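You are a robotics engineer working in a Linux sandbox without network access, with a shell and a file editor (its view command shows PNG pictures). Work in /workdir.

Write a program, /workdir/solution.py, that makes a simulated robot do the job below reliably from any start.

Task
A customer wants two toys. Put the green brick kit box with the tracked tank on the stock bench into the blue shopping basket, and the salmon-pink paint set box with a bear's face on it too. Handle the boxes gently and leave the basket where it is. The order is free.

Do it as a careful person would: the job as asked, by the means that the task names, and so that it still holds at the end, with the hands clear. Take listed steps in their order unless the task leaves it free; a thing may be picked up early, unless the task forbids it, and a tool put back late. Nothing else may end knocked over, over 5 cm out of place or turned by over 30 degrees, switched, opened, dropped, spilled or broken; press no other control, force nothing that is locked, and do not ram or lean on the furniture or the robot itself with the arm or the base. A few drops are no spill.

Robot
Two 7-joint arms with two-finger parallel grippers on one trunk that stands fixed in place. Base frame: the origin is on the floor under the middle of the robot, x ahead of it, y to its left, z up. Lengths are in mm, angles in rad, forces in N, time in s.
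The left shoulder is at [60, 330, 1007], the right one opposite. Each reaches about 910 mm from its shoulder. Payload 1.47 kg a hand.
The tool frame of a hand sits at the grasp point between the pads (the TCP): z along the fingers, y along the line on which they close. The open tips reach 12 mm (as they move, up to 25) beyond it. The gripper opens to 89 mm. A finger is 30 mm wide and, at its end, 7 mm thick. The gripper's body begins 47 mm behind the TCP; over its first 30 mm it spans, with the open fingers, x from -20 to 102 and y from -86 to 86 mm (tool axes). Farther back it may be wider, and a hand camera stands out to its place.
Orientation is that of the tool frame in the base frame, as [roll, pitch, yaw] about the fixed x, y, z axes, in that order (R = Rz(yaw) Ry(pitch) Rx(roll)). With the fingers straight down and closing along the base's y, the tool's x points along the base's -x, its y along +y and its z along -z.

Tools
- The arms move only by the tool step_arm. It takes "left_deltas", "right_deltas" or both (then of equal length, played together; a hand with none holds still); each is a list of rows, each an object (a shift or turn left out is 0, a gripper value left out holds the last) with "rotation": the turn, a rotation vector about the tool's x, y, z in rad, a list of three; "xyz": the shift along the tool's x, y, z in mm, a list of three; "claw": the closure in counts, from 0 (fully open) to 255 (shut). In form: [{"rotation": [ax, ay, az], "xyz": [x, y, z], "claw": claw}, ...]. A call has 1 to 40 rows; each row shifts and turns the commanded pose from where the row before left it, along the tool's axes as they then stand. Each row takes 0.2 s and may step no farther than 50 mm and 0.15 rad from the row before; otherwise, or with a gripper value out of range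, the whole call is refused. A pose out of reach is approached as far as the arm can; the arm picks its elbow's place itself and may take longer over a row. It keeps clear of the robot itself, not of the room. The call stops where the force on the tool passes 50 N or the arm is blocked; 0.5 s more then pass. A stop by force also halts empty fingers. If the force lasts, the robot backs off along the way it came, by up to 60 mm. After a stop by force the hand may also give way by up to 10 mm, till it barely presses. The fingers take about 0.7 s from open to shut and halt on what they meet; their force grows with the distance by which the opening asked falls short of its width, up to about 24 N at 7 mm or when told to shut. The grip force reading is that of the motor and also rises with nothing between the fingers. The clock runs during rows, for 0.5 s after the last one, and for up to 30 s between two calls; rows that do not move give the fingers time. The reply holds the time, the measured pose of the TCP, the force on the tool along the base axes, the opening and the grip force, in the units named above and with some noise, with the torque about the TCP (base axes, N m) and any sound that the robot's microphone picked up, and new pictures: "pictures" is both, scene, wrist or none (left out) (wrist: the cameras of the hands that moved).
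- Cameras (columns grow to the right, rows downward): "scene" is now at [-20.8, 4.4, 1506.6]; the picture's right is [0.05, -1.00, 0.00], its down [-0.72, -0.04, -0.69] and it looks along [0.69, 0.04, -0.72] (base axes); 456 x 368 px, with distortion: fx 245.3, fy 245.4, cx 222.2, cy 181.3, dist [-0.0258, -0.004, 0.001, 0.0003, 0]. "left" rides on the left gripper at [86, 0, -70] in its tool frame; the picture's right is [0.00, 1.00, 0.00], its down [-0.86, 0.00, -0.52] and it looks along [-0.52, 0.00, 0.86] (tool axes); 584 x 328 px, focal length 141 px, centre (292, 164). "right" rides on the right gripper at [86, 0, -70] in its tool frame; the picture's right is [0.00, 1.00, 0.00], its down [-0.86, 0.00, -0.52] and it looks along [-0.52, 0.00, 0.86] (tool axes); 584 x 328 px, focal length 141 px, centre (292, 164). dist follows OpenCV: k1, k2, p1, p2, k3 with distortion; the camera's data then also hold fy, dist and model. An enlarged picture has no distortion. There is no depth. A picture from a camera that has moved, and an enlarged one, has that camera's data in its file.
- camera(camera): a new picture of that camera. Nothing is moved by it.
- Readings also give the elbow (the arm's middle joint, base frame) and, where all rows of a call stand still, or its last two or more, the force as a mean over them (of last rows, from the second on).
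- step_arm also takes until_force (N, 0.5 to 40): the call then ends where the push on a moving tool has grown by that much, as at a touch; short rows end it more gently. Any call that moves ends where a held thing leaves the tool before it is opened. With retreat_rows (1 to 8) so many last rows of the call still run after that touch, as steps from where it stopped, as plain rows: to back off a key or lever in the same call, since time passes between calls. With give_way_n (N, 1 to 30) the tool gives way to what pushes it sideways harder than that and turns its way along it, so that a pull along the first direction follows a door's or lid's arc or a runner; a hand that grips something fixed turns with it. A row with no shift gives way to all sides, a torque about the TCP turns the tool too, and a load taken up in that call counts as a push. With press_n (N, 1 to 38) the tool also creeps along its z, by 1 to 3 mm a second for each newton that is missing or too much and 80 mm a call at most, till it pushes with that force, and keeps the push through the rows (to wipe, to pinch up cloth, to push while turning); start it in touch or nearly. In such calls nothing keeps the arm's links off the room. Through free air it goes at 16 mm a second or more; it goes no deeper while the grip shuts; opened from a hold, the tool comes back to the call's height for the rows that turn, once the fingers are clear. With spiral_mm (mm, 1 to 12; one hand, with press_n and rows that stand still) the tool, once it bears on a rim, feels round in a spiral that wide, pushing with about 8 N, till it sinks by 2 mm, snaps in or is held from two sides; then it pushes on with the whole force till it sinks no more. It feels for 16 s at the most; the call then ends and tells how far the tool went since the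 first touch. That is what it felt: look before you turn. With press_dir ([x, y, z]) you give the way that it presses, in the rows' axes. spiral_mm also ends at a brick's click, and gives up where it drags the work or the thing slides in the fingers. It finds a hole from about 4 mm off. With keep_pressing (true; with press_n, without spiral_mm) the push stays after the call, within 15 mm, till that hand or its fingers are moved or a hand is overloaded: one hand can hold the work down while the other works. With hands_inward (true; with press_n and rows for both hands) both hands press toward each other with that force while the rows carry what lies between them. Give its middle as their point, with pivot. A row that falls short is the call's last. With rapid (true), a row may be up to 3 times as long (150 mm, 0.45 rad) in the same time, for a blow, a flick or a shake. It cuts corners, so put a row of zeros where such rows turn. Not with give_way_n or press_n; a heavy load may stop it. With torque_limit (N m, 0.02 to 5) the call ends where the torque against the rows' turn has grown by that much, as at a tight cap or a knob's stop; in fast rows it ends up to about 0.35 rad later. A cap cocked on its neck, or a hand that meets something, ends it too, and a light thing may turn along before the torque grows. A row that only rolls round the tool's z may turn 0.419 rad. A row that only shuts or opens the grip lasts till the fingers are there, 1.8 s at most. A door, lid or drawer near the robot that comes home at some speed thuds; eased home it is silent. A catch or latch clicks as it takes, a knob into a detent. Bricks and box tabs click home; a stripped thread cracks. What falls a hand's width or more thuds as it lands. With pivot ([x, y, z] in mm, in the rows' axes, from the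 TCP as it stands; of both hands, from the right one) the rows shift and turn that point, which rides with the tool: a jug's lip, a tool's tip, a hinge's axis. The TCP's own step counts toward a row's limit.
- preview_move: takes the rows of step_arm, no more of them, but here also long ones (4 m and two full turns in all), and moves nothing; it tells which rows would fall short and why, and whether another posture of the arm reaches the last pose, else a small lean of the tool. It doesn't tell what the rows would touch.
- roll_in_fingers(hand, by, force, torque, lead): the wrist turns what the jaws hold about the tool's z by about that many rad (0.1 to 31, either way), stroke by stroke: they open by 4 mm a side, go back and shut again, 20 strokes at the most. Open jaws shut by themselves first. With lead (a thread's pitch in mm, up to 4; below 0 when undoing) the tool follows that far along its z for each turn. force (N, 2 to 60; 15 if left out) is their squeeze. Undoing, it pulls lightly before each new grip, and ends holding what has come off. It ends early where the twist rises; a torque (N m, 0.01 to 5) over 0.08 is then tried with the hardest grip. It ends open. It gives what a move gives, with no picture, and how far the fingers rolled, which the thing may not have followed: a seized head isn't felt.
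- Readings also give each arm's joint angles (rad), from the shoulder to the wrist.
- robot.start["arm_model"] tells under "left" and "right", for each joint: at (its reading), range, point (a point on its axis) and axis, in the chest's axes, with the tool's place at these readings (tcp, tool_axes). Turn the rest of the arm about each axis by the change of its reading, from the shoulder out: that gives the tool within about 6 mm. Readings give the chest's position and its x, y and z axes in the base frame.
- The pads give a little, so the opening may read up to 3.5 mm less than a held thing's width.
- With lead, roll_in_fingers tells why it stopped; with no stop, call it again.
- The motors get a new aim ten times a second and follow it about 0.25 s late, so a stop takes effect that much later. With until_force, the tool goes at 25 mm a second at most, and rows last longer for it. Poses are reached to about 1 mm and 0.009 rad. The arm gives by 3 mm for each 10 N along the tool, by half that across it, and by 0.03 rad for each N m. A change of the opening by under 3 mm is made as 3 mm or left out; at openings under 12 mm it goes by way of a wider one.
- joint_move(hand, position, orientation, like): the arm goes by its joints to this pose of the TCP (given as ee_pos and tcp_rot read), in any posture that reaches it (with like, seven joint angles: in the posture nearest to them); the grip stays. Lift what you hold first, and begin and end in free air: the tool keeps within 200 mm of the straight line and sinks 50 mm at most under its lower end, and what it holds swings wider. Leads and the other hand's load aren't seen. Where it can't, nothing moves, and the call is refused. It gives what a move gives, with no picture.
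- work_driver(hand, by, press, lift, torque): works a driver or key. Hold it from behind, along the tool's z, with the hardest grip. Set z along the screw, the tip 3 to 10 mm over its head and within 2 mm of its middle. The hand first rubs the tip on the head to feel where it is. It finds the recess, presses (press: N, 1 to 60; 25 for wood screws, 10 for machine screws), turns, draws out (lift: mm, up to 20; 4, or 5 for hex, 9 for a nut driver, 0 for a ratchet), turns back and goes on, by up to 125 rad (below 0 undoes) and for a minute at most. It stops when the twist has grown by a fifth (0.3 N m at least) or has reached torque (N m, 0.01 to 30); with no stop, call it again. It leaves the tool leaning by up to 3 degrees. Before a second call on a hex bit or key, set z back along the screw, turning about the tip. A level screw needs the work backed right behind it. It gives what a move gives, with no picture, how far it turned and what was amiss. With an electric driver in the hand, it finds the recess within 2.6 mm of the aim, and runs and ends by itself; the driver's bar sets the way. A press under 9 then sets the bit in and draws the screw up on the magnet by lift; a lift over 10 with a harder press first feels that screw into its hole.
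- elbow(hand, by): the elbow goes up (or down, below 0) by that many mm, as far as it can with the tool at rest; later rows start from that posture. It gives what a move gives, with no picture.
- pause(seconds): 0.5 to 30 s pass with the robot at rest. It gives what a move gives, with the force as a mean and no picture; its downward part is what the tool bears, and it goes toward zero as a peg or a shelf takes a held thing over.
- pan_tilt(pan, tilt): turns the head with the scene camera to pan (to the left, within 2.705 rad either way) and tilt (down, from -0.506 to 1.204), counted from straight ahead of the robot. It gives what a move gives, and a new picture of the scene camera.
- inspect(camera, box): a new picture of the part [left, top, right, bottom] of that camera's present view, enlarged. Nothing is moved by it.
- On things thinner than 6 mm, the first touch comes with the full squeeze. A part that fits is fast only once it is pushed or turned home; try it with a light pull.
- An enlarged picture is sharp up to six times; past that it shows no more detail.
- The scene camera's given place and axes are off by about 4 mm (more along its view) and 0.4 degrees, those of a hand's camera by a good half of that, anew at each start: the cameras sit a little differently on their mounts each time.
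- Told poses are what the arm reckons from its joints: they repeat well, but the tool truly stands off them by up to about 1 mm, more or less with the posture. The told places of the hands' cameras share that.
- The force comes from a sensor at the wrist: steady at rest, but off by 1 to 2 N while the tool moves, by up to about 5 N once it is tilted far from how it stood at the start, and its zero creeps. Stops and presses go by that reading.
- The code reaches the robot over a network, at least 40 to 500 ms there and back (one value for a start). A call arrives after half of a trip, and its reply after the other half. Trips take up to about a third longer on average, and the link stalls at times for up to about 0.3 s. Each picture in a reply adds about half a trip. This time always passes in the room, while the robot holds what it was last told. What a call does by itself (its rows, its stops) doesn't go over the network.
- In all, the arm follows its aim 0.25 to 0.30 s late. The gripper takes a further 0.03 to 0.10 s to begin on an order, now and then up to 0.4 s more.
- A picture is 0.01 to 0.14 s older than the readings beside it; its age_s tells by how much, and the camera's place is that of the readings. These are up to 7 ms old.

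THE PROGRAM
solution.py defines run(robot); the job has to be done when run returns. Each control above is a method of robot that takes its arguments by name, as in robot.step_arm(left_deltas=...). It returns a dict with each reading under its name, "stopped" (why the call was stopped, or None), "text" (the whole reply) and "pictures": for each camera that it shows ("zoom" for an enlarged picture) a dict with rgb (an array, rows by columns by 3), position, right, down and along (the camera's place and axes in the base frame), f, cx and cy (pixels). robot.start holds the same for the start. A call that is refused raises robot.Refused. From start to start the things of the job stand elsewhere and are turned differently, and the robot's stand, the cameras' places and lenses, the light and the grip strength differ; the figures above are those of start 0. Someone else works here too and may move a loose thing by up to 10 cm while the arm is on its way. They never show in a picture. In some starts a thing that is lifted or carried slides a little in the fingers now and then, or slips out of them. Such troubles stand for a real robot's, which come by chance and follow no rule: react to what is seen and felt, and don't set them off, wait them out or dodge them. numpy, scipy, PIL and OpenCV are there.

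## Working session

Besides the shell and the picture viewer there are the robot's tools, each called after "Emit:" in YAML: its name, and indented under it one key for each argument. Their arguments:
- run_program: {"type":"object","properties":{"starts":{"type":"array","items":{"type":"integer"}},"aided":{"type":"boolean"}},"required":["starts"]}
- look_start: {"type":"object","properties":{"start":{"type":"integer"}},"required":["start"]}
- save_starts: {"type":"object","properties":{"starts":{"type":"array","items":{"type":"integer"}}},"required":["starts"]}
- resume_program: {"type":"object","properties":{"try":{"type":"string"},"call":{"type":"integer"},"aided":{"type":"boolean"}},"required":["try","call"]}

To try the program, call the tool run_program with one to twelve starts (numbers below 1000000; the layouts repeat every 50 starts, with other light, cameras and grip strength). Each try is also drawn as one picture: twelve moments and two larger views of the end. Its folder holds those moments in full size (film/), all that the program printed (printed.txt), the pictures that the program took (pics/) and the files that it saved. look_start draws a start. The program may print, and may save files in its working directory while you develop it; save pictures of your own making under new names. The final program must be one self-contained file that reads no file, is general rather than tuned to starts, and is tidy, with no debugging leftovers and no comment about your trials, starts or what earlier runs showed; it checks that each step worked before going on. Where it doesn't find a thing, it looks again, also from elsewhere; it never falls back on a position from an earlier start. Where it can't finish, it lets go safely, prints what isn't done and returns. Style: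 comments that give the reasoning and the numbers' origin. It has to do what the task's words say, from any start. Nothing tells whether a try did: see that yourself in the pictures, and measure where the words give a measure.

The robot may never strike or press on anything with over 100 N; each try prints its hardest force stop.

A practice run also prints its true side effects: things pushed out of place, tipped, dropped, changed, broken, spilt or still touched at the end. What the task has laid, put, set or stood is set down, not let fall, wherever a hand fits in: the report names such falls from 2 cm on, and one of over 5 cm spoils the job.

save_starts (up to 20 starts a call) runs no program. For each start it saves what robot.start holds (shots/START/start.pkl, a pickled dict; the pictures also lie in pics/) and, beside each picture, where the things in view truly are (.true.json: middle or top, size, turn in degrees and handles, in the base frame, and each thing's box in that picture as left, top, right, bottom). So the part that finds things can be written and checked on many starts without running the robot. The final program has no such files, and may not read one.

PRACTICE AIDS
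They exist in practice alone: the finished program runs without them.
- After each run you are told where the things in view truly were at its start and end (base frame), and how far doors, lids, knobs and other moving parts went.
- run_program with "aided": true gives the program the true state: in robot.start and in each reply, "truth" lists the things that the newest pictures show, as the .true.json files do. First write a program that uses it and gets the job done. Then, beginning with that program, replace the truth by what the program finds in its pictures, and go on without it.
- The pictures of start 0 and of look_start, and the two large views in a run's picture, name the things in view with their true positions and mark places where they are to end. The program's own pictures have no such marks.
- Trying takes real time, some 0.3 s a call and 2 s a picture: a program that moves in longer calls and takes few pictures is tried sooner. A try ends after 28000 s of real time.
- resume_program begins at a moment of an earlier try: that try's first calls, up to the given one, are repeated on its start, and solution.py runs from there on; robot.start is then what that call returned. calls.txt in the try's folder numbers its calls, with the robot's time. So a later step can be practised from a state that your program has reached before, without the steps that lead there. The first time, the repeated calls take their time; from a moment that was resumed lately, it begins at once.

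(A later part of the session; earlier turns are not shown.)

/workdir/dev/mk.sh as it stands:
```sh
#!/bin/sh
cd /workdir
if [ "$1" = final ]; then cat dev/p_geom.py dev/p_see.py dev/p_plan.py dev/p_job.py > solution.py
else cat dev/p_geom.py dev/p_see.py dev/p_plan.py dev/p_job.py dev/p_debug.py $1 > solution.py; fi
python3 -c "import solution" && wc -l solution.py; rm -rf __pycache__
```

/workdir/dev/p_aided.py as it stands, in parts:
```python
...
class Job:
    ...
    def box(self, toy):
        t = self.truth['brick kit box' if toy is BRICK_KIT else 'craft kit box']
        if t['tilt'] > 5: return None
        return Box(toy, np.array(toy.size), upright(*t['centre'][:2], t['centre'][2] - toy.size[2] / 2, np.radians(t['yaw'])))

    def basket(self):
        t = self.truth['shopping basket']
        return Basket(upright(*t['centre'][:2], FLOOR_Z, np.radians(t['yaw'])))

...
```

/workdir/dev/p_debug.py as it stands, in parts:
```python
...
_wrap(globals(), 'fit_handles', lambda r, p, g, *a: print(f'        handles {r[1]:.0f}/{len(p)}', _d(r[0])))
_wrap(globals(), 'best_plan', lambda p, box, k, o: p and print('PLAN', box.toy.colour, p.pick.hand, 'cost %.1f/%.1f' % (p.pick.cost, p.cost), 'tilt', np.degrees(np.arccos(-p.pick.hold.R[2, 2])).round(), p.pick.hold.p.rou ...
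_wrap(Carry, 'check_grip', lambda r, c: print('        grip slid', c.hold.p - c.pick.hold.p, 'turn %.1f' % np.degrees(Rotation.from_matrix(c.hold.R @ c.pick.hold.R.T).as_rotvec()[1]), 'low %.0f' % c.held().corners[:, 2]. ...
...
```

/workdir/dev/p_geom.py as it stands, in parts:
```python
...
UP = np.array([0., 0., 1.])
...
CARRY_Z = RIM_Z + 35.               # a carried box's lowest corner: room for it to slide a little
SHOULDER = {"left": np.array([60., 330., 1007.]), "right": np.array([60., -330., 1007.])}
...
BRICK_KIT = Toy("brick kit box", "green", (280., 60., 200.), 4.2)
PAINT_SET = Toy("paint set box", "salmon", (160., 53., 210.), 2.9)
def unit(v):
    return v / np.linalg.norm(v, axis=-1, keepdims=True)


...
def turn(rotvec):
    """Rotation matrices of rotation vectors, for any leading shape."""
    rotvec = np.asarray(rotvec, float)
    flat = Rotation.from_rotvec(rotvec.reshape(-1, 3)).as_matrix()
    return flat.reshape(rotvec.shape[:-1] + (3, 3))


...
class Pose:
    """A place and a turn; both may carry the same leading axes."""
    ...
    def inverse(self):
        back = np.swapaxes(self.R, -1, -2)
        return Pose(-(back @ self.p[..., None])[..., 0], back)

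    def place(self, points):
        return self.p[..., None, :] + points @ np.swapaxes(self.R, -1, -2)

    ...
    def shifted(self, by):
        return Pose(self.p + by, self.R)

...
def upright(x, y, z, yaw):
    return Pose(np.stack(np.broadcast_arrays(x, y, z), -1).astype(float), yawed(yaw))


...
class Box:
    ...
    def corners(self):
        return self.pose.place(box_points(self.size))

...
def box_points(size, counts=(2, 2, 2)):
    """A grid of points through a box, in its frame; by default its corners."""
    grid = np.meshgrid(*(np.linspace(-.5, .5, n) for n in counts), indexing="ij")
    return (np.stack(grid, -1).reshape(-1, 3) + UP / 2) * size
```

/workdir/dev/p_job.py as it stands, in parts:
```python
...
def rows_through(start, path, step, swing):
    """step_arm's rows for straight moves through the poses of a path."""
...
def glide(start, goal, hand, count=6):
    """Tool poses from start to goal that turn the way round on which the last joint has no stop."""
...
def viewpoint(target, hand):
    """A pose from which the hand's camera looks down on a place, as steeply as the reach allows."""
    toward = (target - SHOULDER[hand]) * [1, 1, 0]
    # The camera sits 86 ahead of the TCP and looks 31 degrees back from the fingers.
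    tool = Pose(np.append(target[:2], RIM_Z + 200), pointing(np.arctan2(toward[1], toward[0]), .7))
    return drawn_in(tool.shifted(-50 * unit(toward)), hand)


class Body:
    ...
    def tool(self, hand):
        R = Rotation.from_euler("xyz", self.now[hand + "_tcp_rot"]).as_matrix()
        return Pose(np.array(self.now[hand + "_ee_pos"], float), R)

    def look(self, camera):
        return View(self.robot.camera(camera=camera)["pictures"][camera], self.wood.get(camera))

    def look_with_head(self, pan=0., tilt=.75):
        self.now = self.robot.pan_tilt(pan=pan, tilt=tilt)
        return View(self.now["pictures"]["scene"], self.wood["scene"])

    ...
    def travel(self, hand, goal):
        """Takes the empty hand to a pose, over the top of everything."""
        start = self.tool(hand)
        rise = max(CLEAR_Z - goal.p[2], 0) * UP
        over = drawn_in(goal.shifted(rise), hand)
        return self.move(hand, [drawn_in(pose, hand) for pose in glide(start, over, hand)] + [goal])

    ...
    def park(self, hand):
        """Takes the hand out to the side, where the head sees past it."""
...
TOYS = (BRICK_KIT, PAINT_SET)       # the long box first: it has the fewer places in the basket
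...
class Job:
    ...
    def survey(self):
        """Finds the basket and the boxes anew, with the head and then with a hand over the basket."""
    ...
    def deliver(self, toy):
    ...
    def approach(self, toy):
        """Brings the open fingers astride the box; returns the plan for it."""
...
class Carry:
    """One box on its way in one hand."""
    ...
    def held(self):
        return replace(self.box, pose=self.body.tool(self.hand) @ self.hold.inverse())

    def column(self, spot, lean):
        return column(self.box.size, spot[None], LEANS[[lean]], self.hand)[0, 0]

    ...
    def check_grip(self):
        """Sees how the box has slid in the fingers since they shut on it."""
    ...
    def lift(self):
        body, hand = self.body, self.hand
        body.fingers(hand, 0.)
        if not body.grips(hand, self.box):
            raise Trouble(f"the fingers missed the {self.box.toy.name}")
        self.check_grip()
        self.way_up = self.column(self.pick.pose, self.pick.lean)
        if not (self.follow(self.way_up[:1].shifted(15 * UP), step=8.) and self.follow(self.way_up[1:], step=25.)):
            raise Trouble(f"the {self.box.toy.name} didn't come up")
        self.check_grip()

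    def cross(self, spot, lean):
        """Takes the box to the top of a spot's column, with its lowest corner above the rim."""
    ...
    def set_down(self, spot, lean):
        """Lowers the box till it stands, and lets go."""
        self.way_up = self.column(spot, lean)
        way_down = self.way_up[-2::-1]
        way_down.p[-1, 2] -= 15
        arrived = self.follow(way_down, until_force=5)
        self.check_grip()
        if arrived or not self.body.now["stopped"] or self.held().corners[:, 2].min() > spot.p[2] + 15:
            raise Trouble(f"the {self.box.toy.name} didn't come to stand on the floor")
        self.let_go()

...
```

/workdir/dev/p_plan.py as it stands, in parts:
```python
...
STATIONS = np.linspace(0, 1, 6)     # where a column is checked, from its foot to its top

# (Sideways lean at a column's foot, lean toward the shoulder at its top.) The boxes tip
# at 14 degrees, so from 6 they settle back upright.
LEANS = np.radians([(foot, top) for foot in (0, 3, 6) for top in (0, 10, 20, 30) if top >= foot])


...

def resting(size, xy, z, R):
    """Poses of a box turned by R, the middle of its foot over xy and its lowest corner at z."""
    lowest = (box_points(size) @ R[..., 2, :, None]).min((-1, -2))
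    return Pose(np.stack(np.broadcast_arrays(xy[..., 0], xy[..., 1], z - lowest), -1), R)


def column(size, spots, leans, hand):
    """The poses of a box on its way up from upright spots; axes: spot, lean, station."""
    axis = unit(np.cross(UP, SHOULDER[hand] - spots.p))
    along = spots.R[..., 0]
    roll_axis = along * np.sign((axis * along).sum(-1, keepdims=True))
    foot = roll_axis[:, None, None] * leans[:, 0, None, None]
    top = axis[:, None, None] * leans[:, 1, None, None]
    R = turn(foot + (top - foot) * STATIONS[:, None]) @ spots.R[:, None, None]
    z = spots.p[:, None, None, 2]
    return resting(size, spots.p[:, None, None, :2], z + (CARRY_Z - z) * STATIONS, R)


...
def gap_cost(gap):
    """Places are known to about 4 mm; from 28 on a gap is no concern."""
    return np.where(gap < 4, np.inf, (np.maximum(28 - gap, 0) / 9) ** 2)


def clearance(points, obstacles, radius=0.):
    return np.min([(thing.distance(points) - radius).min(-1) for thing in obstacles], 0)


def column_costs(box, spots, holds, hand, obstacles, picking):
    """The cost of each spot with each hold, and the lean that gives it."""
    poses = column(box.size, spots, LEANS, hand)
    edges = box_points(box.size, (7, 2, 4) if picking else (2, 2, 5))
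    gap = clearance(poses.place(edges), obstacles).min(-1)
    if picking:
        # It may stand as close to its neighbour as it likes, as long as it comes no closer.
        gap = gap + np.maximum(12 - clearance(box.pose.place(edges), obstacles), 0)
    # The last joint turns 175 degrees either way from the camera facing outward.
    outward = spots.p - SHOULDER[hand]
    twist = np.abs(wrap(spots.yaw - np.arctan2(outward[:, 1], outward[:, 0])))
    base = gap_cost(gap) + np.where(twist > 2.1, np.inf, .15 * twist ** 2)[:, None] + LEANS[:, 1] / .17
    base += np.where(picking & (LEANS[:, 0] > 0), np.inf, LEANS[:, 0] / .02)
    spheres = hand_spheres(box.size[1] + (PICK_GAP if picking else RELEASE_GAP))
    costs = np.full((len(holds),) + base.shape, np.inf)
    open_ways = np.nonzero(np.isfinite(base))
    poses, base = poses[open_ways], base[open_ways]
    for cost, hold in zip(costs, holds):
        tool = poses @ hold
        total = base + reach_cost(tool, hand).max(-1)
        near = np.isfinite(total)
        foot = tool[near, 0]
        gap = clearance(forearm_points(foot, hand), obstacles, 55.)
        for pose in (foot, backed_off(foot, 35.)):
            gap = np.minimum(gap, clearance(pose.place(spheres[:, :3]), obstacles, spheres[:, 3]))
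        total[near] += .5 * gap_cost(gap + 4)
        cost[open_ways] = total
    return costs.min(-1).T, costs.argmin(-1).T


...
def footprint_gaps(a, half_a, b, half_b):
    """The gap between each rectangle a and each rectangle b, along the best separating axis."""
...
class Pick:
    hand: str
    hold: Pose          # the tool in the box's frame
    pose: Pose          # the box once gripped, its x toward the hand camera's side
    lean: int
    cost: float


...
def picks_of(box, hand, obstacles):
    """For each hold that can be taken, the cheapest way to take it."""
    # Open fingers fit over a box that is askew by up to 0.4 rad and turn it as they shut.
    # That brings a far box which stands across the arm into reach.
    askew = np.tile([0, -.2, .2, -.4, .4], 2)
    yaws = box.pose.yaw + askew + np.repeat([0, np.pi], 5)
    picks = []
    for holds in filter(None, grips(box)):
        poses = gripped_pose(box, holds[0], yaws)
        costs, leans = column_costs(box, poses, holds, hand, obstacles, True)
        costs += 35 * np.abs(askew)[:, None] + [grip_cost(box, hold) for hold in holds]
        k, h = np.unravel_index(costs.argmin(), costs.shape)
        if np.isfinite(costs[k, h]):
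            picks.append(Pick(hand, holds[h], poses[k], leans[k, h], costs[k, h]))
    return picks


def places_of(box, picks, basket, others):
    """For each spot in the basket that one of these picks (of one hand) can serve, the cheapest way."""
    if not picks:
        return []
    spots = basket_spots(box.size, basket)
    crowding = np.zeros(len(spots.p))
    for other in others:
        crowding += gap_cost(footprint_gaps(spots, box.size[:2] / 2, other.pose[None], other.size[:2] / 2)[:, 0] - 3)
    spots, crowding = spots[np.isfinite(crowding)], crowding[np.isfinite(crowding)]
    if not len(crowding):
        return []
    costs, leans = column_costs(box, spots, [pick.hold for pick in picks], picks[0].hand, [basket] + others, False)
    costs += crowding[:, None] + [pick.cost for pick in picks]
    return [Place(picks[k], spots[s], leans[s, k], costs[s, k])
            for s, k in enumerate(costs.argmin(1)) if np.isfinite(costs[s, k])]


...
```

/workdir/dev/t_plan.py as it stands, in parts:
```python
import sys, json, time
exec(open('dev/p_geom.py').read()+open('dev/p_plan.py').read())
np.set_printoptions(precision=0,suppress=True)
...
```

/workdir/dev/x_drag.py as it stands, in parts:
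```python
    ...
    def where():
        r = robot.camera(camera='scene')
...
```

View /workdir/pics/v1.png

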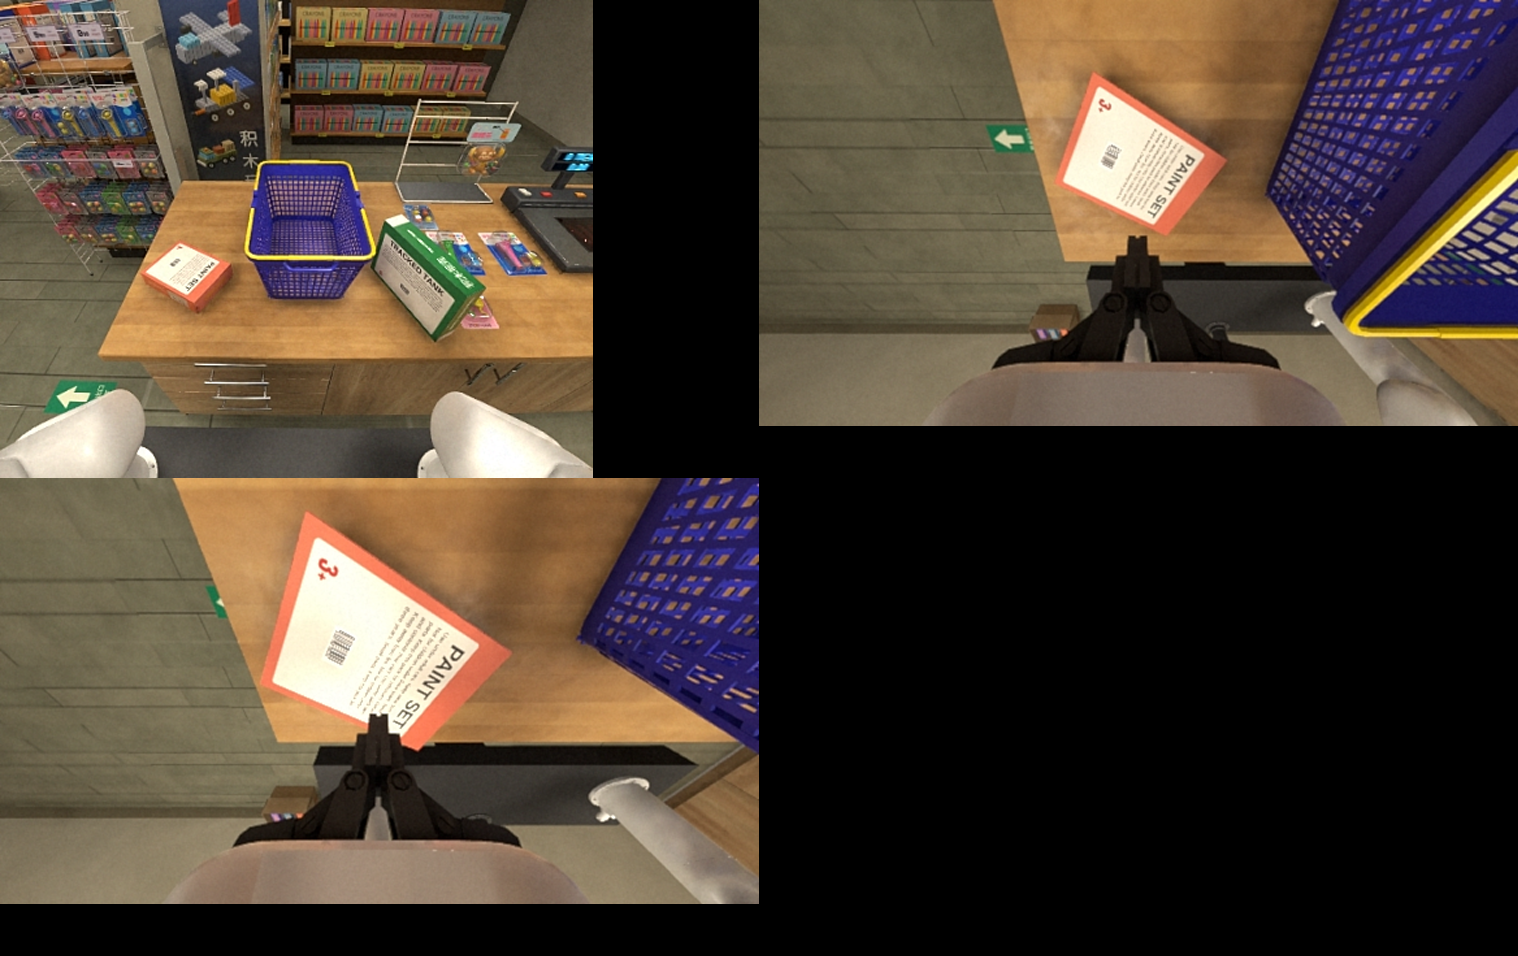

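```bash
cd /workdir; cp -r dev /tmp/dev_v1; python3 - <<'E'
import re
def sub(f, a, b, n=1):
    s=open(f).read(); assert s.count(a)>=1, (f,a); open(f,'w').write(s.replace(a,b) if n==0 else s.replace(a,b,n))
P='dev/p_plan.py'
sub(P,'''# (Sideways lean at a column's foot, lean toward the shoulder at its top.) The boxes tip
# at 14 degrees, so from 6 they settle back upright.
LEANS = np.radians([(foot, top) for foot in (0, 3, 6) for top in (0, 10, 20, 30) if top >= foot])
''','''# Shapes of a column: the box's sideways lean at the foot, and its lean and its shift toward the
# shoulder at the top. The boxes tip at 14 degrees, so from 6 they settle back upright.
SHAPES = np.array([(*np.radians([foot, top]), 0) for foot in (0, 3, 6) for top in (0, 10, 20, 30) if top >= foot]
                  + [(0, 0, shift) for shift in (50, 100, 150)])
''')
sub(P,'''def column(size, spots, leans, hand):
    """The poses of a box on its way up from upright spots; axes: spot, lean, station."""
    axis = unit(np.cross(UP, SHOULDER[hand] - spots.p))
    along = spots.R[..., 0]
    roll_axis = along * np.sign((axis * along).sum(-1, keepdims=True))
    foot = roll_axis[:, None, None] * leans[:, 0, None, None]
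    top = axis[:, None, None] * leans[:, 1, None, None]
    R = turn(foot + (top - foot) * STATIONS[:, None]) @ spots.R[:, None, None]
    z = spots.p[:, None, None, 2]
    return resting(size, spots.p[:, None, None, :2], z + (CARRY_Z - z) * STATIONS, R)
''','''def column(size, spots, shapes, hand):
    """The poses of a box on its way up from upright spots; axes: spot, shape, station."""
    spots, (foot, top, shift), share = spots[:, None, None], shapes.T[..., None, None], STATIONS[:, None]
    home = unit((SHOULDER[hand] - spots.p) * [1, 1, 0])
    axis, along = np.cross(UP, home), spots.R[..., 0]
    roll_axis = along * np.sign((axis * along).sum(-1, keepdims=True))
    R = turn(roll_axis * foot * (1 - share) + axis * top * share) @ spots.R
    z = spots.p[..., 2]
    return resting(size, spots.p + home * shift * share, z + (CARRY_Z - z) * STATIONS, R)
''')
sub(P,'''    base = gap_cost(gap) + np.where(twist > 2.1, np.inf, .15 * twist ** 2)[:, None] + LEANS[:, 1] / .17
    base += np.where(picking & (LEANS[:, 0] > 0), np.inf, LEANS[:, 0] / .02)
''','''    base = gap_cost(gap) + np.where(twist > 2.1, np.inf, .15 * twist ** 2)[:, None]
    # Should a leaning box slip, it lands on its side, which over the bench is the worse.
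    base += SHAPES @ ([1e4, 20, .004] if picking else [50, 6, .01])
''')
sub(P,'LEANS','SHAPES',0)
s=open(P).read(); s=s.replace('    lean: int','    shape: int').replace('costs, leans =','costs, shapes =').replace('leans[','shapes[').replace('and the lean that gives it','and the shape of column that gives it'); open(P,'w').write(s)
J='dev/p_job.py'
s=open(J).read(); s=s.replace('LEANS[[lean]]','SHAPES[[shape]]').replace('.lean','.shape').replace('spot, lean','spot, shape'); open(J,'w').write(s)
sub(J,'''        self.check_grip()
        if arrived or not self.body.now["stopped"] or self.held().corners[:, 2].min() > spot.p[2] + 15:''','''        # A box that slides on the way down touches early, by 35 mm at the most: the pads' depth.
        if arrived or not self.body.now["stopped"] or self.held().corners[:, 2].min() > spot.p[2] + 35:''')
D='dev/p_debug.py'
sub(D,'np.degrees(LEANS[[p.pick.lean, p.lean]]).round().tolist()','(SHAPES[[p.pick.shape, p.shape]] * [57.3, 57.3, 1]).round().tolist()')
E
cat dev/t_plan.py
```

```text
import sys, json, time
exec(open('dev/p_geom.py').read()+open('dev/p_plan.py').read())
np.set_printoptions(precision=0,suppress=True)
def layout(i):
    t={x['name']:x for x in json.load(open(f'shots/{i}/pics/000_scene.true.json'))['things']}
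    mk=lambda toy,n: Box(toy,np.array(toy.size),upright(*t[n]['centre'][:2],BENCH_Z,np.radians(t[n]['yaw'])))
    b=t['shopping basket']
    return mk(BRICK_KIT,'brick kit box'),mk(PAINT_SET,'craft kit box'),Basket(upright(*b['centre'][:2],FLOOR_Z,np.radians(b['yaw'])))
def desc(p,k,box):
    if p is None: return 'NONE'
    l=k.pose.inverse()@p.pose
    return f"{p.pick.hand[0]} c{p.pick.cost:4.1f}/{p.cost:4.1f} tilt {np.degrees(np.arccos(-p.pick.hold.R[2,2])):2.0f} off {-p.pick.hold.p[0]:2.0f} ask {wrap(2*(p.pick.pose.yaw-box.pose.yaw))/2:4.1f} {np.degrees(LEANS[[p.pick.lean,p.lean]]).ravel()} {l.p[:2]} {np.degrees(l.yaw):4.0f}"
if __name__=='__main__':
  for i in map(int,sys.argv[1:]) if sys.argv[1:] else range(20):
    a,b,k=layout(i); t0=time.time()
    pa=best_plan(a,k,[b]); t1=time.time()
    pb=best_plan(b,k,[replace(a,pose=pa.pose)]) if pa else None
    print(f'{i:2d} {t1-t0:.0f}s {time.time()-t1:.0f}s',desc(pa,k,a),' | ',desc(pb,k,b),flush=True)
```

```bash
cd /workdir; python3 - <<'E'
def sub(f, a, b, n=1):
    s=open(f).read(); assert s.count(a)>=1, (f,a); open(f,'w').write(s.replace(a,b) if n==0 else s.replace(a,b,n))
P='dev/p_plan.py'; G='dev/p_geom.py'; J='dev/p_job.py'
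rest='''def resting(size, xy, z, R):
    """Poses of a box turned by R, the middle of its foot over xy and its lowest corner at z."""
    lowest = (box_points(size) @ R[..., 2, :, None]).min((-1, -2))
    return Pose(np.stack(np.broadcast_arrays(xy[..., 0], xy[..., 1], z - lowest), -1), R)
'''
sub(P,rest+'\n\n','')
open(G,'a').write('\n\n'+rest)
sub(P,'''    crowding = np.zeros(len(spots.p))
    for other in others:
        crowding += gap_cost(footprint_gaps(spots, box.size[:2] / 2, other.pose[None], other.size[:2] / 2)[:, 0] - 3)
    spots, crowding''','''    crowding = np.zeros(len(spots.p))
    for other in others:
        # On a box that has fallen over in the basket there is room too, but the floor is better.
        rises = np.arange(0., 100., 10.)
        points = spots.place(box_points(box.size, (9, 3, 3)))[:, None] + rises[:, None, None] * UP
        costs = gap_cost(clearance(points, [other]) - 3) + 3 * rises
        lowest = np.isfinite(costs).argmax(1)
        spots, crowding = spots.shifted(rises[lowest, None] * UP), costs[np.arange(len(costs)), lowest]
    spots, crowding''')
sub(P,'(7, 2, 4) if picking else (2, 2, 5)','(5, 2, 4)')
sub(J,'way_down.p[-1, 2] -= 15','way_down.p[-1, 2] -= 40')
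sub('dev/t_plan.py','np.degrees(LEANS[[p.pick.lean,p.lean]]).ravel()','(SHAPES[[p.pick.shape,p.shape]]*[57.3,57.3,1]).ravel()')
E
export OMP_NUM_THREADS=1; (python3 dev/t_plan.py 0 1 2 3 4 5 6 7 8 9 > /tmp/a.txt & python3 dev/t_plan.py 10 11 12 13 14 15 16 17 18 19 > /tmp/b.txt; wait); cat /tmp/a.txt /tmp/b.txt | tr -s ' ' | tr -d '[]' | sed 's/\. / /g'
```

```text
 0 10s 1s r c 1.3/ 4.4 tilt 38 off 0 ask 0.0  0 0 0 0 20 0  0 37 -173 | l c 1.1/ 4.2 tilt 28 off 29 ask 0.0  0 0 50 0 20 0  59 -52 180
 1 15s 1s r c 1.9/ 2.7 tilt 38 off 0 ask -0.0  0 0 150 0 0 0 -5 37 -173 | l c 0.2/ 1.3 tilt 15 off 14 ask 0.0 0 0 0 0 0 0  59 -52 180
 2 12s 1s r c 1.0/ 2.2 tilt 28 off 0 ask 0.0  0 0 100 0 0 50  5 -37 7 | l c 1.8/ 3.1 tilt 28 off 14 ask -0.0  0 0 100 0 0 50 -59 52 0
 3 11s 1s r c 2.6/ 7.0 tilt 38 off 25 ask -0.0  0 0 0 0 20 0 -10 -19 -15 | l c 0.9/ 6.9 tilt 28 off 0 ask 0.0  0 0 0 0 20 0 71 48 -15
 4 11s 1s r c 1.3/ 5.7 tilt 38 off 0 ask 0.0  0 0 0 0 20 0  -6 -49 -0 | l c 1.4/ 3.3 tilt 38 off 14 ask 0.0  0 0 0 0 10 0 -59 52 -0
 5 15s 1s r c 0.5/ 3.3 tilt 15 off 0 ask 0.0  0 0 0 0 0 50  -6 -49 0 | l c 0.8/ 1.6 tilt 28 off 0 ask 0.0  0 0 50 0 0 0 -30 52 0
 6 13s 1s r c 1.3/ 3.7 tilt 38 off 0 ask 0.0  0 0 0 0 0 50  0 49 180 | l c 2.9/ 4.3 tilt 38 off 0 ask 0.0  0 0 150 0 0 50  59 -52 180
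 7 8s 1s r c 7.2/18.3 tilt 53 off 50 ask 0.0  0 0 0 0 20 0 -33 4 -30 | l c 2.1/20.7 tilt 28 off 43 ask 0.0  0 0 0 3 20 0 123 20 -75
 8 14s 1s r c 0.6/ 1.8 tilt 28 off 0 ask 0.0  0 0 0 0 0 50  5 -37 7 | l c 0.7/ 2.1 tilt 28 off 14 ask 0.0  0 0 0 0 0 50 -59 52 0
 9 15s 2s r c 5.2/ 7.1 tilt 28 off 25 ask 0.0  0 0 150 0 10 0  -6 -49 0 | l c 0.7/ 2.0 tilt 28 off 14 ask -0.0  0 0 0 0 0 50 -59 52 0
10 14s 1s r c 1.5/ 3.6 tilt 38 off 0 ask 0.0  0 0 50 0 0 0  -6 -49 0 | l c 3.2/ 4.0 tilt 38 off 0 ask 0.0  0 0 150 0 0 0 -44 52 0
11 15s 1s r c 0.6/ 2.9 tilt 28 off 0 ask 0.0 0 0 0 0 0 0  6 49 180 | l c 0.8/ 1.6 tilt 28 off 0 ask 0.0 0 0 0 0 0 0  59 -52 180
12 14s 1s r c 0.1/ 1.1 tilt 15 off 0 ask 0.0  0 0 0 0 0 50  5 -37 7 | l c 0.7/ 1.7 tilt 28 off 0 ask 0.0 0 0 0 0 0 0 -59 52 -0
13 13s 1s r c 1.0/ 2.4 tilt 28 off 0 ask 0.0  0 0 100 0 0 50  5 -37 8 | l c 1.5/ 2.9 tilt 28 off 14 ask 0.0  0 0 150 0 0 50 -59 52 0
14 10s 1s r c 5.0/10.3 tilt 53 off 50 ask 0.0  0 0 0 0 20 0 17 11 158 | l c 0.6/ 8.6 tilt 15 off 14 ask 0.0  0 0 50 0 20 0 -74 -65 0
15 13s 1s r c 4.8/ 8.1 tilt 15 off 0 ask 0.0  0 0 100 0 20 0  -6 -49 0 | l c 1.0/ 2.9 tilt 28 off 14 ask -0.0  0 0 0 0 10 0 -59 52 0
16 19s 1s r c 0.6/ 2.5 tilt 28 off 0 ask 0.0 0 0 0 0 0 0  6 -49 180 | l c 2.5/ 3.4 tilt 38 off 0 ask 0.0  0 0 150 0 0 0 59 52 -0
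17 14s 1s r c 1.3/ 2.4 tilt 28 off 0 ask 0.0  0 0 150 0 0 0 -5 37 -173 | l c 0.7/ 1.5 tilt 28 off 14 ask 0.0 0 0 0 0 0 0  59 -52 180
18 15s 1s r c 0.6/ 2.2 tilt 28 off 0 ask -0.0  0 0 0 0 0 50  5 -37 7 | l c 3.0/ 3.8 tilt 28 off 43 ask -0.0 0 0 0 0 0 0 -59 52 0
19 12s 1s r c 0.6/ 2.1 tilt 28 off 0 ask 0.0  0 0 0 0 0 50 -5 37 -173 | l c 1.5/ 3.4 tilt 28 off 14 ask 0.0  0 0 150 0 10 0  59 -52 180
```

```bash
cd /workdir; cat > dev/x_drop.py <<'E'

# practice only: let a box fall on purpose somewhere on its way, to see what states that leaves
def _run(robot):
    rng = np.random.default_rng(int(robot.start['pictures']['scene']['rgb'].sum()))
    job = Job(robot); body = job.body
    job.survey()
    toy = TOYS[rng.integers(2)]
    if toy is PAINT_SET and rng.random() < .5:
        job.deliver(BRICK_KIT); job.survey()
    plan = job.approach(toy); pick = plan.pick; hand = pick.hand
    c = Carry(body, pick, replace(job.boxes[toy], pose=pick.pose), job.basket)
    c.lift()
    top = c.column(plan.pose, plan.shape)[-1]
    poses = glide(body.tool(hand), top @ c.hold, hand) @ c.hold.inverse()
    poses = resting(c.box.size, poses.p, CARRY_Z, poses.R)
    rows = rows_through(body.tool(hand), list(poses @ c.hold), 30., .08)
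    f = rng.uniform(.1, 1.); k = min(int(f * len(rows)), len(rows) - 1)
    print('DROP', toy.colour, 'at %.2f' % f)
    rows[k]['claw'] = 0
    body.now = robot.step_arm(**{hand + '_deltas': rows[:k + 2]})
    robot.pause(seconds=2)
    for h in SHOULDER: body.park(h)
    body.look_with_head()
    for h in SHOULDER:
        body.travel(h, viewpoint(job.basket.pose.p, h)); body.look(h); body.park(h)
    robot.camera(camera='scene')
E
dev/mk.sh dev/x_drop.py
```

```text
1064 solution.py
```

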